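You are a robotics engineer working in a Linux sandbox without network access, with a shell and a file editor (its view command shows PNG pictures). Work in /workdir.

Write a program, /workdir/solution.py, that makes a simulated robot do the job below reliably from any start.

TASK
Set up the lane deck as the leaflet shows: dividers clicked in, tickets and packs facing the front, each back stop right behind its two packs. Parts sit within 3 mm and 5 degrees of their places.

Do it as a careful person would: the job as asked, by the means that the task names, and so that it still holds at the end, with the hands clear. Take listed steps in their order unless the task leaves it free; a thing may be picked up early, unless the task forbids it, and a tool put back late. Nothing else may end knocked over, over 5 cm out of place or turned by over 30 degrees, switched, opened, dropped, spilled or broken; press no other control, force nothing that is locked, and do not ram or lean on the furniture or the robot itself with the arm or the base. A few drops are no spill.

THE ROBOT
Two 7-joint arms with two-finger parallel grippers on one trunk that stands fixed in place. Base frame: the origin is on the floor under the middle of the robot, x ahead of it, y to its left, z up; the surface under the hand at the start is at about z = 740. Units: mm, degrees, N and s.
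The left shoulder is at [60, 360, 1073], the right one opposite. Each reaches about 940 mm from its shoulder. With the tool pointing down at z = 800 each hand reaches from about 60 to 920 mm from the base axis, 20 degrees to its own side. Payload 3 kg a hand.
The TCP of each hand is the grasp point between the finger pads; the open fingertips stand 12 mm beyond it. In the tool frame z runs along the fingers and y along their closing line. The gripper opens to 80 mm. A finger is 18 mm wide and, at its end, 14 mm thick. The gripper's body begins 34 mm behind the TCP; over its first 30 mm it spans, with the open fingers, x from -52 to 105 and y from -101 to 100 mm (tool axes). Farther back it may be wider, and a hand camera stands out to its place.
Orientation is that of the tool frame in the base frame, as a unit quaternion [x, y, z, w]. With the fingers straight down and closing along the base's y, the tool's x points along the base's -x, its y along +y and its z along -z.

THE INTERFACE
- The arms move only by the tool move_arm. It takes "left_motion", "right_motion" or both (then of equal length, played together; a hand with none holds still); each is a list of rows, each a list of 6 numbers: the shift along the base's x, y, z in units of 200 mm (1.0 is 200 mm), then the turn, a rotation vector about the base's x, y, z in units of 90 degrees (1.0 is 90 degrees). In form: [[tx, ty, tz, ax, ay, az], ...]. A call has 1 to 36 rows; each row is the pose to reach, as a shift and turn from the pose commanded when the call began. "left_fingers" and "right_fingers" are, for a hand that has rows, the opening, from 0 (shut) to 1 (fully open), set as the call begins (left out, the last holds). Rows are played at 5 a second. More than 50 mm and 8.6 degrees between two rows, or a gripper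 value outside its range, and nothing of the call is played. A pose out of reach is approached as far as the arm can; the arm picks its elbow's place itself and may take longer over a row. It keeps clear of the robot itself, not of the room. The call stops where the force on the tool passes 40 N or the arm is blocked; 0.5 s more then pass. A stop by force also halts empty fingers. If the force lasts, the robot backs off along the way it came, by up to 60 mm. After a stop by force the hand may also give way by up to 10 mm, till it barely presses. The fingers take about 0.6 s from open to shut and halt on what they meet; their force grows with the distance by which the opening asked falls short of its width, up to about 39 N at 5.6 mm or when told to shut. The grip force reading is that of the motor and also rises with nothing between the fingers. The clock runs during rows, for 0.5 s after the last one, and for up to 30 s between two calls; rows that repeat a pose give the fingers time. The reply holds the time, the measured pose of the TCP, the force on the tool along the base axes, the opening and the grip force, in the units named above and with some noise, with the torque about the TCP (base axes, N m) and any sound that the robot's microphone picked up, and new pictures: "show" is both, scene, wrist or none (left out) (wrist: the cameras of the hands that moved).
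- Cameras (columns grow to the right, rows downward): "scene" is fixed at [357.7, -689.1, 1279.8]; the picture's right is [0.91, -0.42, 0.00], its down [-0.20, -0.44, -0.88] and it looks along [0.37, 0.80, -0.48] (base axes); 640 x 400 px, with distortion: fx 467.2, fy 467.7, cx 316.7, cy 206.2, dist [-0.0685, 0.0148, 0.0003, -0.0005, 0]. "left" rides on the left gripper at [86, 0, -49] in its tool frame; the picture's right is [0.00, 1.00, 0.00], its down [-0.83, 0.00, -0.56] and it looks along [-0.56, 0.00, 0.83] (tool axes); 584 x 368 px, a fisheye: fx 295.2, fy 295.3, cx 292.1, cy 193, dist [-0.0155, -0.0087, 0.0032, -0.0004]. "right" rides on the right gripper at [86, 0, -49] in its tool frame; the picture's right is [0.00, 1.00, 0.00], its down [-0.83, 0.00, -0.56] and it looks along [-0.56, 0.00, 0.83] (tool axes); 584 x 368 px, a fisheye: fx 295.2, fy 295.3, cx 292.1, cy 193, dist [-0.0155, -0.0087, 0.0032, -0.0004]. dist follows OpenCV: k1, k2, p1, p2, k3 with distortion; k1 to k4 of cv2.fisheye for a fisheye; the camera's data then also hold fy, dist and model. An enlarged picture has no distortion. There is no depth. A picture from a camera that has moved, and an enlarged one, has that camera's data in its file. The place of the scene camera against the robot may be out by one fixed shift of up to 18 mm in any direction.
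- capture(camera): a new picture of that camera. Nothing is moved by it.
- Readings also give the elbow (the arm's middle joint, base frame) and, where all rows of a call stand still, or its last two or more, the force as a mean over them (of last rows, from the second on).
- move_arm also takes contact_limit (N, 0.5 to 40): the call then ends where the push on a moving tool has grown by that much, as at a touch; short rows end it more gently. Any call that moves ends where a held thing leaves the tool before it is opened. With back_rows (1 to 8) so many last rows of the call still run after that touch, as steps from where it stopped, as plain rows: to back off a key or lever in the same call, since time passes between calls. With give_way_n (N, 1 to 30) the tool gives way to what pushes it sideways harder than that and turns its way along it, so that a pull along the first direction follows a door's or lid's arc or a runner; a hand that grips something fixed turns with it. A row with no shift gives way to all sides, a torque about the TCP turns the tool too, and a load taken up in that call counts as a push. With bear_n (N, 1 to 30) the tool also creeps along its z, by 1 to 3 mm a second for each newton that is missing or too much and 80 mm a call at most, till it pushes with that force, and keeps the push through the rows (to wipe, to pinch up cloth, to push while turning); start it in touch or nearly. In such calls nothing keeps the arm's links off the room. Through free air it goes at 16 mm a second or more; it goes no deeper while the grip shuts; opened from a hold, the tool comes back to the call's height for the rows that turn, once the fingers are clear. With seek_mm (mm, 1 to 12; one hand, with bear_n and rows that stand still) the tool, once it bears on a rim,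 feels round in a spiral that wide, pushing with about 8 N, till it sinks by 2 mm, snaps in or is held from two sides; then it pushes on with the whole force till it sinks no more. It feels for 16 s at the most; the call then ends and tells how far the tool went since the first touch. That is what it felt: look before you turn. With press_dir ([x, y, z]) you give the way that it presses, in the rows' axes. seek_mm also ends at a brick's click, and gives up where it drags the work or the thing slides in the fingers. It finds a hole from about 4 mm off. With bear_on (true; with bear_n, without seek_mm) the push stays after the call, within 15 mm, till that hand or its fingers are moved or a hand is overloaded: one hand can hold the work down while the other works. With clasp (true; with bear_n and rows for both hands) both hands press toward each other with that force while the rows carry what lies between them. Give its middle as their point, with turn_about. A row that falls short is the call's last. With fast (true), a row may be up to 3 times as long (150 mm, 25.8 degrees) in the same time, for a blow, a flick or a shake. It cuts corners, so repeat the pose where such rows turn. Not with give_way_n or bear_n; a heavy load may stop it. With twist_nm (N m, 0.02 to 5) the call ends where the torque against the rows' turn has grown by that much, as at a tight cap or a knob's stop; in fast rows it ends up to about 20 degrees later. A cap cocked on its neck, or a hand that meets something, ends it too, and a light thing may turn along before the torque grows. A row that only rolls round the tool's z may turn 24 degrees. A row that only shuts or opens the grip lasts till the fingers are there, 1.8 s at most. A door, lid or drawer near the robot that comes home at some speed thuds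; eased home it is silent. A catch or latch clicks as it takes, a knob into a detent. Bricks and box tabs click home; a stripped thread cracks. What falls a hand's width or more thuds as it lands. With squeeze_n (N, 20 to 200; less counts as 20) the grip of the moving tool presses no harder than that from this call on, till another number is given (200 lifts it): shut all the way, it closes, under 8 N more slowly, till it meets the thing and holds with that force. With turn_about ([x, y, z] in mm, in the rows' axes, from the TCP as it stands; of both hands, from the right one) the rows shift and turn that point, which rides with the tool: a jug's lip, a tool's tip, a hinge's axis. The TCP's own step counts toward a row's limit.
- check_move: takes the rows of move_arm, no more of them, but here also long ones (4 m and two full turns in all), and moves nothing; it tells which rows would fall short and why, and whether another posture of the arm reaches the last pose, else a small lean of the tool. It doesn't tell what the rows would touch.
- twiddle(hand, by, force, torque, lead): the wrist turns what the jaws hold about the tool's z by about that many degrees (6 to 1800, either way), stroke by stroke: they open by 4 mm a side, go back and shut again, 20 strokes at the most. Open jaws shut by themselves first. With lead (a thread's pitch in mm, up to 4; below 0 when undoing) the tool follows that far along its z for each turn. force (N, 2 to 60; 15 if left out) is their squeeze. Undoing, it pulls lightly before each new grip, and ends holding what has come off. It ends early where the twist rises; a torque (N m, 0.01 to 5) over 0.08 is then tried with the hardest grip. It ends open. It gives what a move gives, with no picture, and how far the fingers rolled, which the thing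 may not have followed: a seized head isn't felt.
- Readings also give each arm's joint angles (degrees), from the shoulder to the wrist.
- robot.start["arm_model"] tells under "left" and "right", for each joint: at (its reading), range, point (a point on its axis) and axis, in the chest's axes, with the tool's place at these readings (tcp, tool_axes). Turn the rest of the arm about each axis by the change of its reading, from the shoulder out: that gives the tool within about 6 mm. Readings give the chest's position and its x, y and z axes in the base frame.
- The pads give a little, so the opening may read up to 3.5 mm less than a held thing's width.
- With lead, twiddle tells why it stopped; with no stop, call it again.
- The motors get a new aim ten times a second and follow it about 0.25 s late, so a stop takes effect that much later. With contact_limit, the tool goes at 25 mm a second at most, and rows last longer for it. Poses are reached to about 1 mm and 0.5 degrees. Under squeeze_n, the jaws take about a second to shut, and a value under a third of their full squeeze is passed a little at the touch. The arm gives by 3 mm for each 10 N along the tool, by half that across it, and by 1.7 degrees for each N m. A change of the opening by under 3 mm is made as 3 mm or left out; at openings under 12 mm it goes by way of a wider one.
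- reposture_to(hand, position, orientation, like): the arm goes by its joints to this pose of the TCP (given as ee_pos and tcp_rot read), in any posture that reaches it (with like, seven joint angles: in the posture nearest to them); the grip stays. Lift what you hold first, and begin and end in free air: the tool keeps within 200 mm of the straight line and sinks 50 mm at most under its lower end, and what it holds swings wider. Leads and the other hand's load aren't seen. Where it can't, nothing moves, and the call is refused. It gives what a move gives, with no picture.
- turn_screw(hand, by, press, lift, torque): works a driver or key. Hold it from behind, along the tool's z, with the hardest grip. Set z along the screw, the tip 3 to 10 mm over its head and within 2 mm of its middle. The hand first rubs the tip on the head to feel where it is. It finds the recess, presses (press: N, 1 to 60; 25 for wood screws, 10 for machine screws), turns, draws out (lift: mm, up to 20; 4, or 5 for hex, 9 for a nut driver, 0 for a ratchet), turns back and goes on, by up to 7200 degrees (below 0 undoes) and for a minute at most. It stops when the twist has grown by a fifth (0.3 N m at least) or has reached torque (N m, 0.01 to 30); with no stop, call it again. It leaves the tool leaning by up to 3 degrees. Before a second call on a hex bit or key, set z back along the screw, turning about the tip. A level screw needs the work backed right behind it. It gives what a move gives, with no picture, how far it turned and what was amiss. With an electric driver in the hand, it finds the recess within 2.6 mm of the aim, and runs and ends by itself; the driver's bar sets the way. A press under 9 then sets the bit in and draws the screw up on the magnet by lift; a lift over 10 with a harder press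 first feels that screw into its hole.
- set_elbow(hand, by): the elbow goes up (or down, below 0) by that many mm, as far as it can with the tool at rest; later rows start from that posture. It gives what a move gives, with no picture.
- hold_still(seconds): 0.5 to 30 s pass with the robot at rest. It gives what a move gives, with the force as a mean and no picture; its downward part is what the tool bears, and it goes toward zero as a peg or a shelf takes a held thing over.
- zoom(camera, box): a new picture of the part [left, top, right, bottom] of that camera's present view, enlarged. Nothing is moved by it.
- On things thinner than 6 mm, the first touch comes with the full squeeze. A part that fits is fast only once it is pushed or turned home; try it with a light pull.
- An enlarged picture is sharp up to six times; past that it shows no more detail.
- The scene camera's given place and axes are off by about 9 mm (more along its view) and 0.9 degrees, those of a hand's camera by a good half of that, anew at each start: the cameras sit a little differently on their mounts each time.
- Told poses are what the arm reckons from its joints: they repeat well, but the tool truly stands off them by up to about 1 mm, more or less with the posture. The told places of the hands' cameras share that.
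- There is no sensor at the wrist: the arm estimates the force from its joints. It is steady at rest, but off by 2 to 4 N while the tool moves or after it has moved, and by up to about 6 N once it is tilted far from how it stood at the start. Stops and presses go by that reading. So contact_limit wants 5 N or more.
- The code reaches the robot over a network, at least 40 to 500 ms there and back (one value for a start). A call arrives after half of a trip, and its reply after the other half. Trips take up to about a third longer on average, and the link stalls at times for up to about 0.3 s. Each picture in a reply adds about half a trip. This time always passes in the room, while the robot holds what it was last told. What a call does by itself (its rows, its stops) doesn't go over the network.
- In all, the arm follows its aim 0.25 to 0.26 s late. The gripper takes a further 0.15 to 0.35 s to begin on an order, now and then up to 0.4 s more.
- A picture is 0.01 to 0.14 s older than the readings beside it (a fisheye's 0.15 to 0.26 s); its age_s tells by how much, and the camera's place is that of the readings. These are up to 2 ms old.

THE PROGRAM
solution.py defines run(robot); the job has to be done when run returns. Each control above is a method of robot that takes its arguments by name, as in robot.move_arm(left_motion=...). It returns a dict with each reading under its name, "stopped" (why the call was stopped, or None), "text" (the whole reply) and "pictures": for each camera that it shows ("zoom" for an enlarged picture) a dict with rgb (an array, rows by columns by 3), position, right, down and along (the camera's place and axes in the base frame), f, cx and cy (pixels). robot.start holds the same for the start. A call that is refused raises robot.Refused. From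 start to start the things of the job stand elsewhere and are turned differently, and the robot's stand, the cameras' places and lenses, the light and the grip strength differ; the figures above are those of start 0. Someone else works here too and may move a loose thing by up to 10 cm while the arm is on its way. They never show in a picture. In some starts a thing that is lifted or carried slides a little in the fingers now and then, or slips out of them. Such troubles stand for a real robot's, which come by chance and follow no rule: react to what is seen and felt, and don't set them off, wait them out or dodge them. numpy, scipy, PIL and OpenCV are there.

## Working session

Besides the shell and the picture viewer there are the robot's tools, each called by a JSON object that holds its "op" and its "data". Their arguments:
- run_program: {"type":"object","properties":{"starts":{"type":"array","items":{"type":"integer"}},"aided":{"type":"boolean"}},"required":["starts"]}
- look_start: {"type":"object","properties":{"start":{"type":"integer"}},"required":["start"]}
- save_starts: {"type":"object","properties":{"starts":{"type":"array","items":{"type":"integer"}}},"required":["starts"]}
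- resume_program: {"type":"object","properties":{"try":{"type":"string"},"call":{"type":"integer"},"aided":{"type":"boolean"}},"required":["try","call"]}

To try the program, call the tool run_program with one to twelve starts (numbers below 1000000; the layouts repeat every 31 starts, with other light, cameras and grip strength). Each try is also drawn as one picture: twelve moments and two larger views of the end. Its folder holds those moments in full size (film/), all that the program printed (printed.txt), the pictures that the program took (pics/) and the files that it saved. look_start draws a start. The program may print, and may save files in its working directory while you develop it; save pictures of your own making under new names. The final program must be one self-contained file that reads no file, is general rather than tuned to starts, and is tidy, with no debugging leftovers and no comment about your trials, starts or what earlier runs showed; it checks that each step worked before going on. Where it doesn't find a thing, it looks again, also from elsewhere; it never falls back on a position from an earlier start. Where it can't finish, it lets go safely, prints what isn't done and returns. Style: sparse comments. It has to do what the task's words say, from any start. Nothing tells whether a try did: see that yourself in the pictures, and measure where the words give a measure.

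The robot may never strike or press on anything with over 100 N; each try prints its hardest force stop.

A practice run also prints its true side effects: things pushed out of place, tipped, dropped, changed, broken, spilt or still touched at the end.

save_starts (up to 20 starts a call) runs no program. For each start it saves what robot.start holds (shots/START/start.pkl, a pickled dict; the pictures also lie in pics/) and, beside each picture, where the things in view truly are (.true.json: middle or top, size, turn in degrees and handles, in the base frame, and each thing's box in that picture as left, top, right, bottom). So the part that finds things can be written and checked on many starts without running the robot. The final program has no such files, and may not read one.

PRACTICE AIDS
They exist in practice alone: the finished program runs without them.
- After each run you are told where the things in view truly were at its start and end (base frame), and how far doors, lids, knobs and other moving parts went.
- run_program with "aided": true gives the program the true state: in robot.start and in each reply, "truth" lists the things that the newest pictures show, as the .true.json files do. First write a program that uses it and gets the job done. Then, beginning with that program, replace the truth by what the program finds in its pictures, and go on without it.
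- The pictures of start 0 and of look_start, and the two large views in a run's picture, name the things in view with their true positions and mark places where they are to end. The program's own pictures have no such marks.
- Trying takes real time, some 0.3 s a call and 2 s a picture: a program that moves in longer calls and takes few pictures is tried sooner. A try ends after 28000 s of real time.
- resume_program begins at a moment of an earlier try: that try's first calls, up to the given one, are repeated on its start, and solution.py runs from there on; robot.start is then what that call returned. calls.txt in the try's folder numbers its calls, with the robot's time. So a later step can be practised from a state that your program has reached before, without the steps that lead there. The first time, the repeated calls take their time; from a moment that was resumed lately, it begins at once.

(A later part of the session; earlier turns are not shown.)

```bash
cd /workdir && cat src/b2_view.py src/b3_search.py
```

```text
# ---------------------------------------------------------------- seeing

# Hue from, hue to, least and most saturation.
TINTS = {"blue": (208, 247, 0.33, 1.0), "violet": (249, 300, 0.25, 1.0), "green": (80, 160, 0.24, 1.0),
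         "orange": (8, 31, 0.36, 1.0), "deep orange": (8, 28.5, 0.55, 1.0), "wood": (27.5, 44, 0.25, 0.66)}


class Thing:
    def __init__(self, kind, colour, pose):
        self.kind, self.colour, self.pose = kind, colour, pose
        self.place, self.clicked = None, False

    @property
    def tint(self):
        return "deep orange" if self.kind is FENCE and self.colour == "orange" else self.colour

    @property
    def solid(self):
        return self.kind.shape, self.pose

    @property
    def bulk(self):
        return self.kind.bulk, self.pose

    @property
    def middle(self):
        return carry(self.pose, self.kind.shape.middle)

    @property
    def upright(self):
        return self.pose[2, 2] > 0.9

    def corners(self, margin=0.0):
        points = carry(self.pose, self.kind.shape.corners)
        return (points[:, None] + box(*[(-margin, margin)] * 3)).reshape(-1, 3)

    def moved(self, pose):
        return Thing(self.kind, self.colour, pose)

    def flips(self):
        """The thing, and the three half turns of it that fill the same room."""
        middle = shift(*self.kind.shape.middle)
        return [self.moved(self.pose @ middle @ turn(*axis) @ inv(middle))
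                for axis in ((0, 0, 0), (0, 0, 180), (180, 0, 0), (0, 180, 0))]

    def ways(self):
        """The half turns that count as the same."""
        return self.flips()[:2] if self.kind is STOP else [self]

    def lowered(self, floor):
        return self.moved(shift(z=floor - self.corners()[:, 2].min()) @ self.pose)

    def __str__(self):
        return f"{self.colour} {self.kind.name}" if self.colour in LANES else self.kind.name


class View:
    """A picture from a hand's camera; hands lists the grippers' solids at that moment."""

    def __init__(self, picture, hand, hands=()):
        self.picture, self.hand, self.hands = picture, hand, list(hands)
        self.told = told_pose(picture)
        self.nudge = np.zeros(6)
        self.size = np.array(picture["rgb"].shape[1::-1])
        rgb = cv2.GaussianBlur(picture["rgb"].astype(np.float32), (0, 0), 0.7)
        few = rgb[::4, ::4].reshape(-1, 3)
        plain = few[(np.ptp(few, axis=1) < 0.2 * few.max(1)) & (few.max(1) > 50) & (few.max(1) < 235)]
        grey = np.median(plain, axis=0) if len(plain) > 300 else np.ones(3)
        self.rgb = rgb * (grey.mean() / grey).astype(np.float32)
        self.masks = {}

    @property
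    def pose(self):
        return self.told @ twist(self.hand.skew + self.nudge)

    def project(self, points):
        return lens(self.picture, carry(inv(self.pose), points))

    def shows(self, points, border=3.0):
        uv = self.project(points)
        inside = ((uv > border) & (uv < self.size - 1 - border)).all(-1)
        ahead = unit(carry(inv(self.pose), points))[..., 2]
        return inside & (ahead > (0.56 if self.picture.get("model") == "fisheye" else 0.2))

    def sample(self, image, points):
        uv = self.project(points).astype(np.float32)
        flat = uv.reshape(len(uv), -1, 2)
        values = cv2.remap(image, flat[..., 0], flat[..., 1], cv2.INTER_LINEAR, borderMode=cv2.BORDER_REPLICATE)
        return values.reshape(uv.shape[:-1] + image.shape[2:])

    def scale(self, points):
        """Pixels for each mm at these points."""
        local = carry(inv(self.pose), points)
        far = np.linalg.norm(local, axis=-1) if self.picture.get("model") == "fisheye" else local[..., 2]
        return self.picture["f"] / np.maximum(far, 10.0)

    def hidden(self, points, solids, grown=1.0):
        return hidden(self.pose[:3, 3], points, [*solids, *self.hands], grown)

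    def mask(self, tint):
        if tint not in self.masks:
            h, s, v = cv2.split(cv2.cvtColor(self.rgb / 255, cv2.COLOR_RGB2HSV))
            if tint == "white":
                floor = cv2.medianBlur(cv2.resize(np.uint8(np.clip(v, 0, 1) * 255), None, fx=0.25, fy=0.25), 45)
                found = (s < 0.2) & (v * 255 > 1.13 * cv2.resize(floor, tuple(self.size)))
            elif tint == "pale":
                found = s < 0.25
            else:
                low, high, pale, deep = TINTS[tint]
                found = (h > low) & (h < high) & (s > pale) & (s <= deep) & (s * v > 0.045)
            self.masks[tint] = found.astype(np.float32)
        return self.masks[tint]

    def paint(self, solid):
        image = np.zeros(self.size[::-1], np.uint8)
        shape, pose = solid
        for number, piece in enumerate(shape.pieces):
            points = carry(pose, np.vstack([piece, shape.point[shape.piece == number]]))
            if carry(inv(self.pose), points)[:, 2].min() > 10.0:
                uv = np.clip(self.project(points), -2e3, 2e3)
                cv2.fillConvexPoly(image, cv2.convexHull(np.int32(uv * 8)), 1, shift=3)
        return image > 0

    def edges(self, points, runs, outs, reach, tint):
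        """Seeks the picture's edges beside model edges.

        Gives for each the normal of the plane through the camera and the edge found (camera axes),
        whether one was found, and whether the tint covers both sides, which hides it.
        """
        across = unit(np.cross(runs, points - self.pose[:3, 3]))
        across *= np.where((across * outs).sum(1) < 0, -1.0, 1.0)[:, None]
        scale = self.scale(points)
        pitch = np.maximum(reach / 16.0, 0.35 / scale)
        steps = np.arange(-24, 25)[None, :] * pitch[:, None]
        grid = (points[:, None, None] + steps[:, :, None, None] * across[:, None, None]
                + np.linspace(-0.4, 0.4, 5)[None, None, :, None] * runs[:, None, None])
        blur = max(1.0, 0.8 / np.median(pitch * scale))
        slope = gaussian_filter1d(self.sample(self.rgb, grid).mean(2), blur, axis=1, order=1)
        strength = slope.mean(2) if tint == "hole" else np.sqrt((slope ** 2).mean(2))
        score, merged = strength * blur, np.zeros(len(points), bool)
        if tint in TINTS or tint == "white":
            share = self.sample(self.mask(tint), grid).mean(2)
            fall = -gaussian_filter1d(share, 2 * blur, axis=1, order=1) * 5 * blur
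            score = score * np.clip(fall, 0, 1) * (fall > 0.3)
            merged = share[:, 16:40].mean(1) > 0.9
        limit = np.maximum(reach, 2.5 / scale)[:, None]
        score = np.where(np.abs(steps) <= limit, score * (1 - 0.4 * (steps / limit) ** 2), 0.0)
        rows = np.arange(len(points))
        best = score[:, 3:-3].argmax(1) + 3
        found = score[rows, best] > 1.5
        best += strength[rows[:, None], best[:, None] + np.arange(-2, 3)].argmax(1) - 2
        a, b, c = (strength[rows, best + k] for k in (-1, 0, 1))
        found &= (b >= a) & (b >= c)
        offset = steps[rows, best] + pitch * np.clip(0.5 * (a - c) / (a - 2 * b + c - 1e-9), -1, 1)
        back = inv(self.pose)
        normal = unit(np.cross(runs @ back[:3, :3].T, carry(back, points + offset[:, None] * across)))
        return normal, found, merged


def outline(view, thing, solids, creases=False):
    """The model edges of a thing that should show in a view."""
    shape, pose = thing.solid
    eye = carry(inv(pose), view.pose[:3, 3])
    sight = unit(eye - shape.point)
    one, other = (sight * shape.one).sum(1), (sight * shape.other).sum(1)
    keep = (one > 0) != (other > 0)
    if creases:
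        keep |= (one > 0.15) & (other > 0.15) & ((shape.one * shape.other).sum(1) < 0.5)
    keep &= np.linalg.norm(np.cross(unit(shape.run), sight), axis=1) > 0.25
    if thing.kind is PACK:
        x, y, z = shape.point.T
        keep &= ~((np.abs(x) < 27) & (np.abs(y) > 5) & (z > 8) & (z < 46))
    index = np.nonzero(keep)[0]
    index = index[~shape.crossed(eye, shape.point[index], 2.0, 0.05, shape.piece[index])]
    points = carry(pose, shape.point[index])
    return index[view.shows(points) & ~view.hidden(points, solids)]


def measure(thing, views, solids, reach, tint):
    """For each view: model points, planes that they should lie in, spread, and edges in view."""
    shape, turned = thing.kind.shape, thing.pose[:3, :3].T
    marks = []
    for view in views:
        index = outline(view, thing, solids, creases=tint is None)
        if len(index):
            points = carry(thing.pose, shape.point[index])
            outs = (shape.one[index] + shape.other[index]) @ turned
            normal, found, merged = view.edges(points, shape.run[index] @ turned, outs, reach, tint)
            spread = np.hypot(thing.kind.rough, 0.4 / view.scale(points))
            marks.append((inv(view.pose), shape.point[index][found], normal[found], spread[found],
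                          (found | ~merged).sum()))
    return marks


def misfit(marks, pose):
    return np.concatenate([np.zeros(0)] + [(carry(back @ pose, points) * normal).sum(1) / spread
                                           for back, points, normal, spread, _ in marks])


def fit(thing, views, freedom, reaches, solids=(), pivot=None):
    """Fits a thing's outline to the views; gives it, and the share of its outline that matches.

    freedom: spread of shifts and turns along the axes of pivot (by default, the base's at its middle).
    """
    tint = None if thing.kind is STOP else thing.tint
    pivot = shift(*thing.middle) if pivot is None else pivot
    local, freedom = inv(pivot) @ thing.pose, np.array(freedom, float)
    x, marks = np.zeros(6), []
    for reach in reaches:
        marks = measure(thing, views, solids, reach, tint)
        if sum(len(mark[1]) for mark in marks) < 6:
            return thing, 0.0
        loose = max(1.0, reach / (8 * np.median(np.concatenate([mark[3] for mark in marks]))))
        x = solve(lambda v: (misfit(marks, pivot @ twist(v) @ local) / loose, 2 * v / freedom), x, 1)
        thing = thing.moved(pivot @ twist(x) @ local)
    matched = np.exp(-0.5 * (misfit(marks, thing.pose) / 3.0) ** 2).sum()
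    return thing, matched / max(sum(mark[4] for mark in marks), 15)


def spot(views, pose, marks, span, yaws=(0.0,), solids=()):
    """Slides and turns a pattern of dark-to-light edges over its plane; gives the best pose and its match."""
    cell, best = 2.0, (0.0, pose)
    n = (np.array(span) / cell).astype(int)
    sides = [np.rint((marks[:, :2] + side * 2.0 * marks[:, 6:8]) / cell).astype(int) for side in (-1, 1)]
    edge = np.abs(sides).max((0, 1))
    xs, ys = (np.arange(-m, m + 1) * cell for m in n + edge)
    lights = [np.log(view.rgb.mean(2) + 8) for view in views]
    free = [~view.hidden(carry(pose, marks[:, :3]), solids) if solids else np.ones(len(marks), bool) for view in views]
    for yaw in yaws:
        frame, score = pose @ turn(z=yaw), np.zeros(2 * n + 1, np.float32)
        for z in np.unique(marks[:, 2]):
            cells = carry(frame, np.stack(np.meshgrid(xs, ys, [z], indexing="ij"), -1)[:, :, 0])
            for view, light, usable in zip(views, lights, free):
                plan = np.where(view.shows(cells), view.sample(light, cells), np.nan)
                for k in np.nonzero(usable & (marks[:, 2] == z))[0]:
                    dark, bright = (plan[i:i + len(score), j:j + score.shape[1]] for i, j in (s[k] + edge for s in sides))
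                    score += np.fmin(np.fmax(bright - dark, 0.0), 0.25)
        match = score.max() / (0.25 * max(np.sum(free), 10))
        if match > best[0]:
            best = (match, frame @ shift(*(np.unravel_index(score.argmax(), score.shape) - n) * cell))
    return best[1], best[0]


def rim_marks(view, deck, reach, solids):
    """Rim points found in a view, the planes that they should lie in, their spread, and the rims in view."""
    points = carry(deck, RIMS[:, :3])
    rims = RIMS[view.shows(points) & ~view.hidden(points, solids, 2.0)]
    if not len(rims):
        return np.zeros((0, 3)), np.zeros((0, 3)), np.zeros(0), 0
    points = carry(deck, rims[:, :3])
    normal, found, _ = view.edges(points, rims[:, 3:6] @ deck[:3, :3].T, rims[:, 6:9] @ deck[:3, :3].T, reach, "hole")
    return rims[found, :3], normal[found], np.hypot(0.15, 0.3 / view.scale(points[found])), len(rims)


def rim_misfit(camera, deck, marks):
    return (carry(inv(camera) @ deck, marks[0]) * marks[1]).sum(1) / marks[2]


SKEW = np.array([4.0, 4.0, 4.0, 0.5, 0.5, 0.5])
WOBBLE = np.array([0.3, 0.3, 0.3, 0.05, 0.05, 0.05])


def register(views, deck, reaches, solids=(), loose=(3.0, 3.0, 0.01, 1.0), wobble=WOBBLE, hands=()):
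    """Fits the deck's pose, each view's own small error and, for the given hands, the camera's mounting.

    Gives the deck's pose and the share of the rims in view that match.
    """
    first = 4 + 6 * len(hands)
    spread = np.r_[loose, np.tile(SKEW, len(hands)), np.tile(wobble, len(views))]
    x = np.r_[np.zeros(4), np.ravel([hand.skew for hand in hands]), np.ravel([view.nudge for view in views])]

    def apply(v):
        for hand, skew in zip(hands, v[4:first].reshape(-1, 6)):
            hand.skew = skew
        for view, nudge in zip(views, v[first:].reshape(-1, 6)):
            view.nudge = nudge
        return deck @ shift(*v[:3]) @ turn(z=v[3])

    def errors(v):
        pose = apply(v)
        return np.concatenate([rim_misfit(view.pose, pose, mark) for view, mark in zip(views, marks)])

    for reach in reaches:
        pose = apply(x)
        marks = [rim_marks(view, pose, reach, solids) for view in views]
        x = solve(lambda v: (errors(v) / max(1.0, reach / 1.2), 2 * v / spread), x, 2)
    return apply(x), (np.abs(errors(x)) < 3.5).sum() / max(sum(mark[3] for mark in marks), 20)


def calibrate(views, deck):
    """Finds the deck's pose together with the mounting errors of the cameras that took the views."""
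    good = []
    for view in views:
        seen = spot([view], deck, RIMS, (30, 30), (-3, -1.5, 0, 1.5, 3))[0]
        error = inv(view.pose) @ deck @ inv(seen) @ view.pose
        view.nudge = np.r_[error[:3, 3], rotvec(error)]
        if register([view], deck, (4, 2.5, 1.5, 1.2), loose=[0.01] * 4, wobble=4 * SKEW)[1] > 0.75:
            good.append(view)
    hands = list({view.hand for view in views})
    if any(sum(view.hand is hand for view in good) < 3 for hand in hands):
        raise Trouble("the deck's holes do not show in the pictures")
    return register(good, deck, (1.2, 1.2), loose=(30.0, 30.0, 0.7, 10.0), hands=hands)[0]


# ---------------------------------------------------------------- searching

LEVEL = (12.0, 12.0, 0.01, 0.01, 0.01, 12.0)
FREE = (12.0, 12.0, 12.0, 15.0, 15.0, 15.0)


def distances(mask):
    return cv2.distanceTransform(np.uint8(~mask), cv2.DIST_L2, 3)


def opened(mask, reach):
    """A mask without its thin strokes."""
    return distances(distances(~mask) > reach) <= reach


def patches(view, thing, scale):
    """Where a thing's tint shows, with the prints on it filled in."""
    mask = view.mask(thing.tint) > 0
    return mask | ~opened(~mask, thing.kind.bridge * scale) if thing.kind.bridge else mask


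def filled(thing, views, solids):
    """The share of a thing's body that shows its tint; a stop need only be pale."""
    points, shown = carry(thing.pose, thing.kind.probes + thing.kind.shape.middle), []
    for view in views:
        mask = view.mask("pale") if thing.kind is STOP else patches(view, thing, view.scale(thing.middle))
        shown += list(view.sample(np.float32(mask), points)[view.shows(points) & ~view.hidden(points, solids)])
    return sum(shown) / max(len(shown), 8)


def print_match(thing, views, solids):
    """How well the white prints lie where they should, from -1 to 1."""
    kind, total, weights = thing.kind, 0.0, 0.0
    x, z = np.mgrid[-18:18.1:2.0, 0.2 * kind.height:0.82 * kind.height:2.0].reshape(2, -1)
    for view in views if kind.prints else ():
        facing = unit(carry(inv(thing.pose), view.pose[:3, 3]) - kind.shape.middle)[1]
        y = np.sign(facing) * abs(kind.prints[0][0])
        points = carry(thing.pose, np.c_[x, np.full(len(x), y), z])
        seen = view.shows(points) & ~view.hidden(points, solids)
        due = np.any([(side == y) & (x >= a) & (x <= b) & (z >= c) & (z <= d) for side, a, b, c, d in kind.prints], 0)
        plain = view.sample(np.float32(opened(view.mask(thing.colour) > 0, 0.9 * view.scale(thing.middle))), points)
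        weight = max(abs(facing) - 0.25, 0.0) ** 2 * min(view.scale(thing.middle), 1.5) * seen / len(x)
        total += weight @ (2 * np.abs(plain - due) - 1)
        weights += weight.sum()
    return total / max(weights, 0.05)


def right_way_round(thing, views, solids, freedom, pivot=None):
    """Of a thing's half turns, the one that the views show; without clear signs, the thing as it is."""
    tried = []
    for number, flip in enumerate(thing.flips()):
        flip, support = fit(flip, views, freedom, (4, 2), solids, pivot=pivot)
        tried.append((support + print_match(flip, views, solids) + 0.015 * (number == 0) + 0.3 * flip.upright, flip))
    return max(tried, key=lambda entry: entry[0])[1]


def settled(thing):
    """The thing laid exactly into a resting pose on the table, if it is close to one."""
    for roll in (0, 180, *thing.kind.rests, *np.negative(thing.kind.rests)):
        pose = turn(z=heading(thing.pose[:, 0])) @ turn(x=roll)
        rest = thing.moved(shift(*(thing.middle - carry(pose, thing.kind.shape.middle))) @ pose).lowered(TABLE_Z)
        if abs(rest.middle[2] - thing.middle[2]) < 2.5 and apart(rest.pose, thing.pose)[1] < 4.0:
            return rest
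    return None


def overlap(one, other):
    points = carry(inv(other.pose) @ one.pose, one.kind.probes + one.kind.shape.middle)
    return (other.kind.shape.depth(points) < 1.0).mean() > 0.2


class Hull:
    """For each cell of a box of room, how well all views agree that a tint is there."""

    CELL = 4.0

    def __init__(self, views, low, high):
        self.views, self.low = views, np.array(low, float)
        axes = [np.arange(a, b, self.CELL, dtype=np.float32) for a, b in zip(low, high)]
        cells = np.stack(np.meshgrid(*axes, indexing="ij"), -1)
        self.shape = cells.shape[:3]
        cells = cells.reshape(len(cells), -1, 3)
        self.maps = [np.where(view.shows(cells)[..., None], view.project(cells), -9).astype(np.float32)
                     for view in views]
        self.count = np.maximum(2.0, sum(uv[..., 0] > 0 for uv in self.maps))

    def agreement(self, sort, known):
        total = 0.0
        for view, uv in zip(self.views, self.maps):
            scale = view.scale(view.pose[:3, 3] + view.pose[:3, 2] * (TABLE_Z - view.pose[2, 3]) / view.pose[2, 2])
            image = np.clip(1.0 - distances(patches(view, sort, scale)) / (3.0 * scale), -2.0, 1.0).astype(np.float32)
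            for other in ("blue", *LANES):
                image[(view.mask(other) > 0) & (image < -0.3)] = -0.3
            for solid in [thing.solid for thing in known] + view.hands:
                image[view.paint(solid)] = 0.0
            total = total + cv2.remap(image, uv, None, cv2.INTER_LINEAR)
        return (total / self.count).reshape(self.shape).astype(np.float32)

    def guesses(self, sort, known, floor, most):
        """Poses that lie within the tint: resting on the floor, or any at all if floor is None."""
        kind, volume = sort.kind, self.agreement(sort, known)
        if floor is None:
            turns = [turn(z=yaw) @ turn(x=roll) @ turn(y=pitch) for roll in range(0, 180, 15)
                     for yaw in range(0, 180, 12) for pitch in range(0, 180, 30)]
        else:
            turns = [turn(z=yaw) @ turn(x=roll) for roll in kind.rests for yaw in range(0, 180, 5)]
        margin = int(np.linalg.norm(kind.probes, axis=1).max() / self.CELL) + 2
        padded = np.pad(volume, margin, constant_values=-1.0)
        padded[:, :, margin - 1] = padded[:, :, margin]
        strides = np.array(padded.strides) // padded.itemsize
        cells = np.argwhere(volume > max(0.25, np.partition(volume.ravel(), -4000)[-4000] if floor is None else 0))
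        found = []
        for T in turns:
            pose, some = T @ shift(*-kind.shape.middle), cells
            if floor is not None:
                pose = sort.moved(pose).lowered(floor).pose
                some = cells[cells[:, 2] == round((carry(pose, kind.shape.middle)[2] - self.low[2]) / self.CELL)]
            steps = np.rint(carry(T, kind.probes) / self.CELL).astype(int) @ strides
            score = padded.ravel()[((some + margin) @ strides)[:, None] + steps].mean(1)
            found += [(score[i], self.low + some[i] * self.CELL, T, pose)
                      for i in np.argsort(-score)[:3 if floor is None else 40]]
        chosen = []
        for score, middle, T, pose in sorted(found, key=lambda entry: -entry[0]):
            if score < 0.15 or len(chosen) == most:
                break
            if all(np.linalg.norm(middle - at) > (50 if kind is RACK else 14) or np.abs(np.diag(T.T @ U)).min() < 0.94 for at, U, _ in chosen):
                chosen.append((middle, T, sort.moved(shift(*middle * [1, 1, floor is None]) @ pose)))
        return [thing for _, _, thing in chosen]

    def seek(self, sort, known, fixed, wanted, floor=TABLE_Z, least=0.3):
        """Finds up to the wanted number of things of a sort besides the known ones; fixed solids may hide them."""
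        found = []
        while len(found) < wanted:
            solids = [thing.solid for thing in known + found] + fixed
            tried = []
            for guess in self.guesses(sort, known + found, floor, 4 + 3 * (wanted - len(found)) + 8 * (floor is None)):
                views = [view for view in self.views if view.shows(guess.corners()).mean() > 0.5]
                thing, support = fit(guess, views, FREE if floor is None else LEVEL, (8, 5, 3), solids)
                if clearance(thing.solid, fixed) > -4.0:
                    tried.append((support * filled(thing, views, solids), thing, views))
            before = len(found)
            for support, thing, views in sorted(tried, key=lambda entry: -entry[0]):
                if support > least and len(found) < wanted and not any(overlap(thing, other) for other in known + found):
                    found.append(right_way_round(thing, views, solids, FREE if floor is None else LEVEL))
            if len(found) == before:
                break
        return found
```

```bash
cd /workdir && cat src/c_hand.py src/d_grips.py
```

```text
# ---------------------------------------------------------------- hands

ARM_SPAN, WRIST_OFFSET, WRIST_BACK = 719.0, 88.0, 207.0
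FOREARM = Shape(box((-55, 55), (-55, 55), (-55, 400)), step=25.0)


class Hand:
    """One arm with its gripper and camera. held: what it holds, with its pose in the tool frame."""

    def __init__(self, robot, side):
        self.robot, self.side = robot, side
        self.sign = 1.0 if side == "left" else -1.0
        self.read(robot.start)
        self.optics = robot.start["pictures"][side]
        self.mount = inv(self.pose) @ told_pose(self.optics)
        self.skew = np.zeros(6)
        self.shoulder = np.add(robot.start["chest position"], robot.start["arm_model"][side]["point"][0])
        self.home = tool((470, 400 * self.sign, 1050), -40 * self.sign)
        self.other = self.held = self.width = None

    def read(self, reply):
        self.reply = reply
        self.pose = shift(*reply[self.side + "_ee_pos"])
        self.pose[:3, :3] = Rotation.from_quat(reply[self.side + "_tcp_rot"]).as_matrix()
        self.gap = reply[self.side + "_finger_gap"]

    @property
    def load(self):
        return self.held and self.held.moved(self.pose @ self.held.pose)

    @property
    def solid(self):
        return gripper(round(self.gap)), self.pose

    @property
    def arm(self):
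        wrist = carry(self.pose, [0, 0, -WRIST_BACK])
        along = unit(self.reply[self.side + "_elbow"] - wrist)
        return [self.solid, (FOREARM, frame(wrist, along, unit(np.cross(along, [0.1, 1, 0]))))]

    def spare(self, T):
        """How far the arm stays short of its full stretch in this pose."""
        way = self.shoulder - carry(T, [0, 0, -WRIST_BACK])
        axial = way @ T[:3, 2]
        return ARM_SPAN - np.hypot(np.linalg.norm(way - axial * T[:3, 2]) - WRIST_OFFSET, axial)

    def wrist(self, T):
        """The yaw that is the middle of the wrist's range at this pose, and the pose's turn from it."""
        middle = heading(carry(T, [0, 0, -WRIST_BACK]) - self.shoulder) - 45.0 * self.sign
        return middle, wrap(heading([T[1, 1] - T[0, 0], -T[1, 0] - T[0, 1]]) - middle)

    def strain(self, *poses):
        """A penalty for poses near the arm's limits; infinite beyond them."""
        spare = min(self.spare(T) for T in poses)
        wound = max(abs(self.wrist(T)[1]) for T in poses)
        if spare < 10.0 or wound > 160.0:
            return np.inf
        return max(0.0, 25.0 - spare) / 8.0 + (wound / 130.0) ** 3

    def path(self, start, goal, step):
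        a, b = sum(self.wrist(start)), sum(self.wrist(goal))
        lean_a, lean_b = turn(z=-a) @ start, turn(z=-b) @ goal
        lean = rotvec(lean_b @ inv(lean_a))
        way = goal[:3, 3] - start[:3, 3]
        n = int(max(1, np.ceil(np.linalg.norm(way) / step),
                    np.ceil((abs(b - a) + np.linalg.norm(lean)) / min(8.0, step / 3))))
        poses = []
        for s in np.r_[0.4 / n, np.arange(1, n) / n, 1 - 0.4 / n, 1.0] if n > 1 else [1.0]:
            T = turn(z=a + s * (b - a)) @ turn(*(s * lean)) @ lean_a
            T[:3, 3] = start[:3, 3] + s * way
            poses.append(T)
        return poses

    def play(self, poses, opening=None, **options):
        """One call of move_arm; gives the reason why it stopped, if it did."""
        options[self.side + "_motion"] = [np.r_[(T[:3, 3] - self.pose[:3, 3]) / 200.0,
                                                rotvec(T @ inv(self.pose)) / 90.0].tolist() for T in poses]
        if opening is not None:
            options[self.side + "_fingers"] = float(np.clip(opening / 80.0, 0.0, 1.0))
        self.read(self.robot.move_arm(**options))
        if self.held and ("left the tool" in (self.reply["stopped"] or "") or not self.grips(self.width)):
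            lost, self.held = self.load, None
            raise Trouble(f"the {lost} slipped out of the {self.side} hand", lost.middle)
        return self.reply["stopped"]

    def move(self, *goals, step=40.0, **options):
        poses = []
        for goal in goals:
            poses += self.path(poses[-1] if poses else self.pose, goal, step) + [goal]
        while poses:
            n = 1
            while n < min(36, len(poses)) and apart(self.pose, poses[n])[1] < 130.0:
                n += 1
            stopped = self.play(poses[:n], **options)
            if stopped or apart(self.pose, poses[n - 1])[0] > 25.0:
                return stopped or "fell short"
            poses = poses[n:]
        return None

    def creep(self, *goals, limit=8.0):
        """A slow move that ends at a touch; gives by how much it stayed short."""
        self.move(*goals, step=5.0, contact_limit=limit)
        return apart(self.pose, goals[-1])[0]

    def grips(self, width):
        return max(1.0, width - 4.5) < self.gap < width + 3.0

    def open(self, opening):
        self.held = None
        for _ in range(3):
            if abs(self.gap - opening) > 2.0:
                self.play([self.pose] * 3, opening=opening, squeeze_n=200)

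    def shut(self, squeeze):
        self.play([self.pose] * 6, opening=0.0, squeeze_n=squeeze)
        for _ in range(3):
            before = self.gap
            self.play([self.pose])
            if before - self.gap < 0.4:
                break

    def viewpoint(self, target, distance, yaw, slant):
        """Tool pose whose camera faces the target, slant degrees off the vertical."""
        along = (tool((0, 0, 0), 0.0) @ self.mount)[:3, 2]
        T = tool((0, 0, 0), yaw, np.degrees(np.arctan2(along[0], -along[2])) - slant)
        camera = T @ self.mount
        return shift(*(np.asarray(target) - distance * camera[:3, 2] - camera[:3, 3])) @ T

    def look(self, points=None):
        """A whole picture, or an enlarged one that takes in the given points."""
        if points is None:
            picture = self.robot.capture(camera=self.side)["pictures"][self.side]
        else:
            height, width = self.optics["rgb"].shape[:2]
            uv = lens(self.optics, carry(inv(self.pose @ self.mount @ twist(self.skew)), points))
            low = np.clip(uv.min(0) - 6, 0, [width - 40, height - 40])
            high = np.clip(uv.max(0) + 6, low + 40, [width, height])
            picture = self.robot.zoom(camera=self.side, box=[int(v) for v in (*low, *high)])["pictures"]["zoom"]
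        return View(picture, self, [self.solid, self.other.solid])


# ---------------------------------------------------------------- grips

class Grip:
    """A tool pose in a thing's frame, the width between the pads, and a penalty for awkwardness."""

    def __init__(self, pose, width, cost=0.0):
        self.pose, self.width, self.cost = pose, width, cost
        self.release = min(80, max(15, width + 7))
        self.openings = sorted({min(80, width + 28), min(80, width + 16), self.release}, reverse=True)


def grips(*rows):
    """Rows: closing line, width, where the fingers enter, their way in, depth, leans, penalty. All are mirrored."""
    found = {}
    for closing, width, entry, way, depth, leans, cost in rows:
        for mirror, sign, side, lean in product(box((1, -1), (1, -1), (1,)), (1, -1), (1, -1), leans):
            way_in = carry(turn(*(side * lean * closing)), way * mirror)
            T = frame(entry * mirror + depth * way_in, way_in, sign * closing)
            found[tuple(T.round(2).ravel())] = Grip(T, width, cost + lean / 12.0)
    return sorted(found.values(), key=lambda grip: grip.cost)


X, Y, Z = np.eye(3)
LEANS = (0, 15, 30)
GRIPS = {
    DIVIDER: grips((Y, 3, (0, 0, 52), -Z, 11, LEANS, 0), (Y, 3, (26, 0, 52), -Z, 11, LEANS, 2),
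                   (Y, 3, (58, 0, 26), -X, 11, LEANS, 4), (Z, 52, (28, 0, 26), Y, 0, (0,), 3)),
    FENCE: grips((Y, 4, (0, 0, 40), -Z, 9, LEANS, 0), (Y, 4, (18, 0, 40), -Z, 9, LEANS, 2),
                 (Y, 4, (36, 0, 20), -X, 9, LEANS, 4), (Y, 4, (0, 0, 0), Z, 9, LEANS, 4),
                 (Z, 40, (22, 0, 20), Y, 0, (0,), 3), (X, 72, (0, 0, 12), Y, 0, (0,), 5)),
    STOP: grips((Y, 3, (0, 0, 84), -Z, 2.5, LEANS, 0), (X, 46, (0, 0, 84), -Z, 11, (10, 20, 28, 35), 3),
                (Y, 3, (23, 0, 45), -X, 9, LEANS, 4), (Y, 3, (0, 0, 0), Z, 12, LEANS, 4),
                (X, 46, (0, 0, 28), Y, 0, (0,), 3)),
    PACK: grips((Y, 26, (0, 0, 56), -Z, 9, LEANS, 0), (Y, 26, (16, 0, 56), -Z, 9, LEANS, 2),
                (X, 72, (0, 0, 56), -Z, 12, (*LEANS, 45), 4), (Y, 26, (36, 0, 28), -X, 9, LEANS, 4),
                (Y, 26, (0, 0, 0), Z, 9, LEANS, 4), (Z, 56, (14, -13, 28), Y, 10, LEANS, 3),
                (X, 72, (0, -13, 22), Y, 10, LEANS, 5))}
BACK_OFF = 70.0


def lowest(solid):
    return carry(solid[1], solid[0].corners)[:, 2].min()


def reach_for(thing, grip):
    """The tool pose that takes a resting thing, and the grip that results.

    The closing line is made level if it nearly is, and the fingertips stay on or above the table.
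    """
    T = thing.pose @ grip.pose
    if abs(T[2, 1]) < 0.18:
        closing = unit(T[:3, 1] * [1, 1, 0])
        T = frame(T[:3, 3], unit(np.cross(T[:3, 0], closing)), closing)
    tips = carry(T, box((-9, 9), (-grip.width / 2 - 20, grip.width / 2 + 20), (TIP,)))[:, 2].min()
    back = max(0.0, TABLE_Z - tips) / -T[2, 2]
    return T @ shift(z=-back), Grip(grip.pose @ shift(z=-back), grip.width, grip.cost + 50 * (back > TIP - 1.0))


def stands(kind, grip):
    """Whether a thing held so can be set down upright on the table."""
    return 0 in kind.rests and grip.pose[2, 2] < -0.65 and lowest((gripper(grip.release), grip.pose)) > 4.0


def room_between(giving, taking):
    """The least room between two hands on one thing, from the one's coming to the other's leaving."""
    if giving.pose[:3, 2] @ taking.pose[:3, 2] > 0.35:
        return 0.0
    one, other = gripper(giving.release), gripper(taking.openings[1])
    room = 10.0
    for a, b in ((0, 0), (0, -20), (-20, 0), (0, -45), (-45, 0)):
        if room > 0:
            room = clearance((one, giving.pose @ shift(z=a)), [(other, taking.pose @ shift(z=b))], room)
    return room


def meeting(left, right, point):
    """The pose of a thing at which two grips on it form a V."""
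    down, across = unit(left.pose[:3, 2] + right.pose[:3, 2]), unit(right.pose[:3, 2] - left.pose[:3, 2])
    return shift(*point) @ inv(frame((left.pose[:3, 3] + right.pose[:3, 3]) / 2, -down, across))
```

```bash
cd /workdir && cat src/e_bench.py
```

```text
# ---------------------------------------------------------------- the bench

def lane_places(kind, x, z):
    return [Thing(kind, "white" if kind is STOP else colour, shift(x, y, z) @ turn(z=-90))
            for colour, y in reversed(LANES.items())]


# The leaflet's steps; poses in the deck's frame.
STEPS = [[Thing(DIVIDER, "blue", shift(0, y, -10)) for y in GROOVES], lane_places(FENCE, FENCE_X, -10),
         lane_places(PACK, PACK_X[0], 0), lane_places(PACK, PACK_X[1], 0), lane_places(STOP, STOP_X, -10)]
PLACES = [place for step in STEPS for place in step]
SORTS = list({(place.kind, place.colour): place for place in PLACES}.values())
# The wall, and the other kit with its leaflet.
KEEP_OUT = [(Shape(points, step=150.0), np.eye(4)) for points in (
    box((1075, 1100), (-800, 1200), (740, 1600)), box((300, 1075), (640, 1200), (740, 820)),
    box((760, 1075), (620, 1200), (740, 1020)))]
TABLE = (Shape(box((200, 1100), (-800, 1200), (700, TABLE_Z)), step=400.0), np.eye(4))
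TIGHT = (1.5, 1.5, 0.01, 0.01, 0.01, 1.5)


class Bench:
    """What is known to be where."""

    def __init__(self):
        self.deck = self.rack = self.leaflet = None
        self.things = []

    def solids(self, without=None, form="bulk"):
        things = [thing for thing in (*self.things, self.rack, self.leaflet) if thing and thing is not without]
        return [getattr(thing, form) for thing in things] + [(DECK, self.deck)] * (self.deck is not None)

    def screens(self, without=None):
        """What may hide a thing from a camera."""
        return self.solids(without, "solid")

    def target(self, place):
        return place.moved(self.deck @ place.pose)

    def stock(self, sort):
        return [thing for thing in self.things if (thing.kind, thing.colour) == (sort.kind, sort.colour)]

    def missing(self, sort):
        return sum((place.kind, place.colour) == (sort.kind, sort.colour) for place in PLACES) - len(self.stock(sort))

    def offset(self, thing, place):
        """A thing's shift from a place along the deck's axes, and its turn from it."""
        target = self.target(place)
        angle = min(apart(way.pose, target.pose)[1] for way in thing.ways())
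        return (thing.middle - target.middle) @ self.deck[:3, :3], angle

    def seated(self, place):
        return any(thing.place is place for thing in self.things)

    def racked(self):
        return [thing for thing in self.things if self.rack and thing.upright
                and RACK.shape.depth(carry(inv(self.rack.pose) @ thing.pose, [(0, 0, 2)]))[0] < 0]

    def move_deck(self, pose):
        for thing in self.things:
            x, y, z = carry(inv(self.deck), thing.middle)
            if abs(x) < 75 and abs(y) < 136 and z > 0:
                thing.pose = pose @ inv(self.deck) @ thing.pose
        self.deck = pose

    def track_deck(self, views, covers=(), spans=(0, 20)):
        """Brings the deck's pose up to date, and the views into line with it."""
        covers = [thing.solid for thing in self.things] + list(covers)
        for span in spans:
            guess = self.deck
            if span:
                guess = spot(views, guess, RIMS, (span, span), np.linspace(-span, span, 11) / 5, covers * (span < 40))[0]
            riders = [(shape, guess @ inv(self.deck) @ pose) for shape, pose in covers] if span > 40 else covers
            pose, share = register(views, guess, (3.0, 2.0, 1.2), riders)
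            if share > 0.55:
                return self.move_deck(pose)
            for view in views:
                view.nudge = np.zeros(6)
        raise Trouble("the deck does not show where it was", self.deck[:3, 3])

    def find_leaflet(self, views):
        guess = spot(views, shift(870, -150, TABLE_Z) @ turn(z=-90), LEAFLET_EDGE, (260, 130), np.arange(-24, 25, 2))[0]
        self.leaflet = fit(Thing(LEAFLET, None, guess), views, LEVEL, (14, 8, 4))[0]

    def confirm(self, thing, views, freedom=LEVEL, reaches=(6, 4, 2)):
        """Fits a known thing to new views; tells whether they show it there."""
        screens = self.screens(thing)
        seen, support = fit(thing, views, freedom, reaches, screens)
        if support < 0.5 or filled(seen, views, screens) < 0.3:
            return False
        thing.pose = seen.pose
        return True

    def find_rack(self, hull):
        def parts(rack):
            return [Thing(FENCE if x < 0 else STOP, None, rack.pose @ shift(x, y, z)) for x, y, z in RACK_SLOTS]

        tried, before = [], self.rack
        for guess in hull.guesses(Thing(RACK, "wood", None), self.things, TABLE_Z, 5) + [before] * bool(before):
            for rack in guess.flips()[:2]:
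                views = [view for view in hull.views if view.shows(rack.corners()).mean() > 0.5]
                for reaches in ((16,), (10,), (5, 3)):
                    rack, support = fit(rack, views, LEVEL, reaches, [part.solid for part in parts(rack)])
                hint = sum(filled(Thing(FENCE, colour, part.pose), views, ())
                           for part in parts(rack)[:3] for colour in LANES)
                if support > 0.5:
                    tried.append((support + hint + 0.3 * bool(before and apart(rack.pose, before.pose)[1] < 60),
                                  rack, views))
        if tried:
            _, self.rack, views = max(tried, key=lambda entry: entry[0])
            slots = [part for part in parts(self.rack) if not any(overlap(part, thing) for thing in self.things)]
            for slot in slots:
                screens = self.screens() + [part.solid for part in slots if part is not slot]
                options = []
                for sort in SORTS:
                    if sort.kind is slot.kind and self.missing(sort) > 0:
                        thing, support = fit(sort.moved(slot.pose), views, TIGHT, (3, 2), screens)
                        options.append((support * filled(thing, views, screens), thing))
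                support, thing = max(options, key=lambda entry: entry[0], default=(0.0, None))
                if support > (0.5 if slot.kind is STOP else 0.25):
                    self.things.append(right_way_round(thing, views, screens, TIGHT))

    def take_stock(self, views, low, high, leaning):
        """Forgets the things that the views don't bear out, and seeks all that are missing."""
        for thing in list(self.things):
            screens = self.screens(thing)
            shown = [view for view in views if len(outline(view, thing, screens)) > 20]
            if len(shown) > 1 and not self.confirm(thing, shown, TIGHT if thing.place else LEVEL):
                self.things.remove(thing)
        hull = Hull(views, (*low, TABLE_Z + 2), (*high, TABLE_Z + 125))
        if any(self.missing(sort) for sort in SORTS if sort.kind in (FENCE, STOP)):
            self.find_rack(hull)
        for floor in (TABLE_Z, self.deck[2, 3], None) if leaning else (TABLE_Z,):
            for sort in SORTS:
                fixed = [solid for solid in self.screens() if solid[0] in (DECK, RACK.shape, LEAFLET.shape)]
                self.things += hull.seek(sort, self.things, fixed, self.missing(sort), floor)

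    def room(self, T, opening, solids, held=None, enough=30.0):
        room = clearance((gripper(round(opening)), T), solids, enough)
        return clearance((held.kind.bulk, T @ held.pose), solids, room) if held else room

    def pick_cost(self, hand, thing, T, grip):
        """The penalty for taking a thing at this tool pose, and the widest opening that has room."""
        cost = hand.strain(T, T @ shift(z=-BACK_OFF), shift(z=45) @ T) + grip.cost
        if cost < 50:
            solids = self.solids(thing) + KEEP_OUT
            for number, opening in enumerate(grip.openings):
                if lowest((gripper(opening), T)) > TABLE_Z - 1.5:
                    room = min(self.room(U, opening, solids, enough=8.0)
                               for U in (T, T @ shift(z=-25), T @ shift(z=-BACK_OFF), shift(z=45) @ T))
                    if room > (3.0 if opening > grip.release else 1.0):
                        return cost + 0.5 * number + (8.0 - room) / 3.0, opening
        return np.inf, None

    def put_cost(self, hand, thing, grip):
        """The penalty for setting a thing down at its pose with this grip."""
        T = thing.pose @ grip.pose
        cost = hand.strain(T, shift(z=75) @ T) if T[2, 2] < -0.65 else np.inf
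        if cost < np.inf:
            solids = self.solids() + KEEP_OUT + [TABLE]
            if min(self.room(U, grip.release, solids, enough=2.0)
                   for U in (T, shift(z=20) @ T, T @ shift(z=-25))) < 0.4:
                return np.inf
        return cost
```

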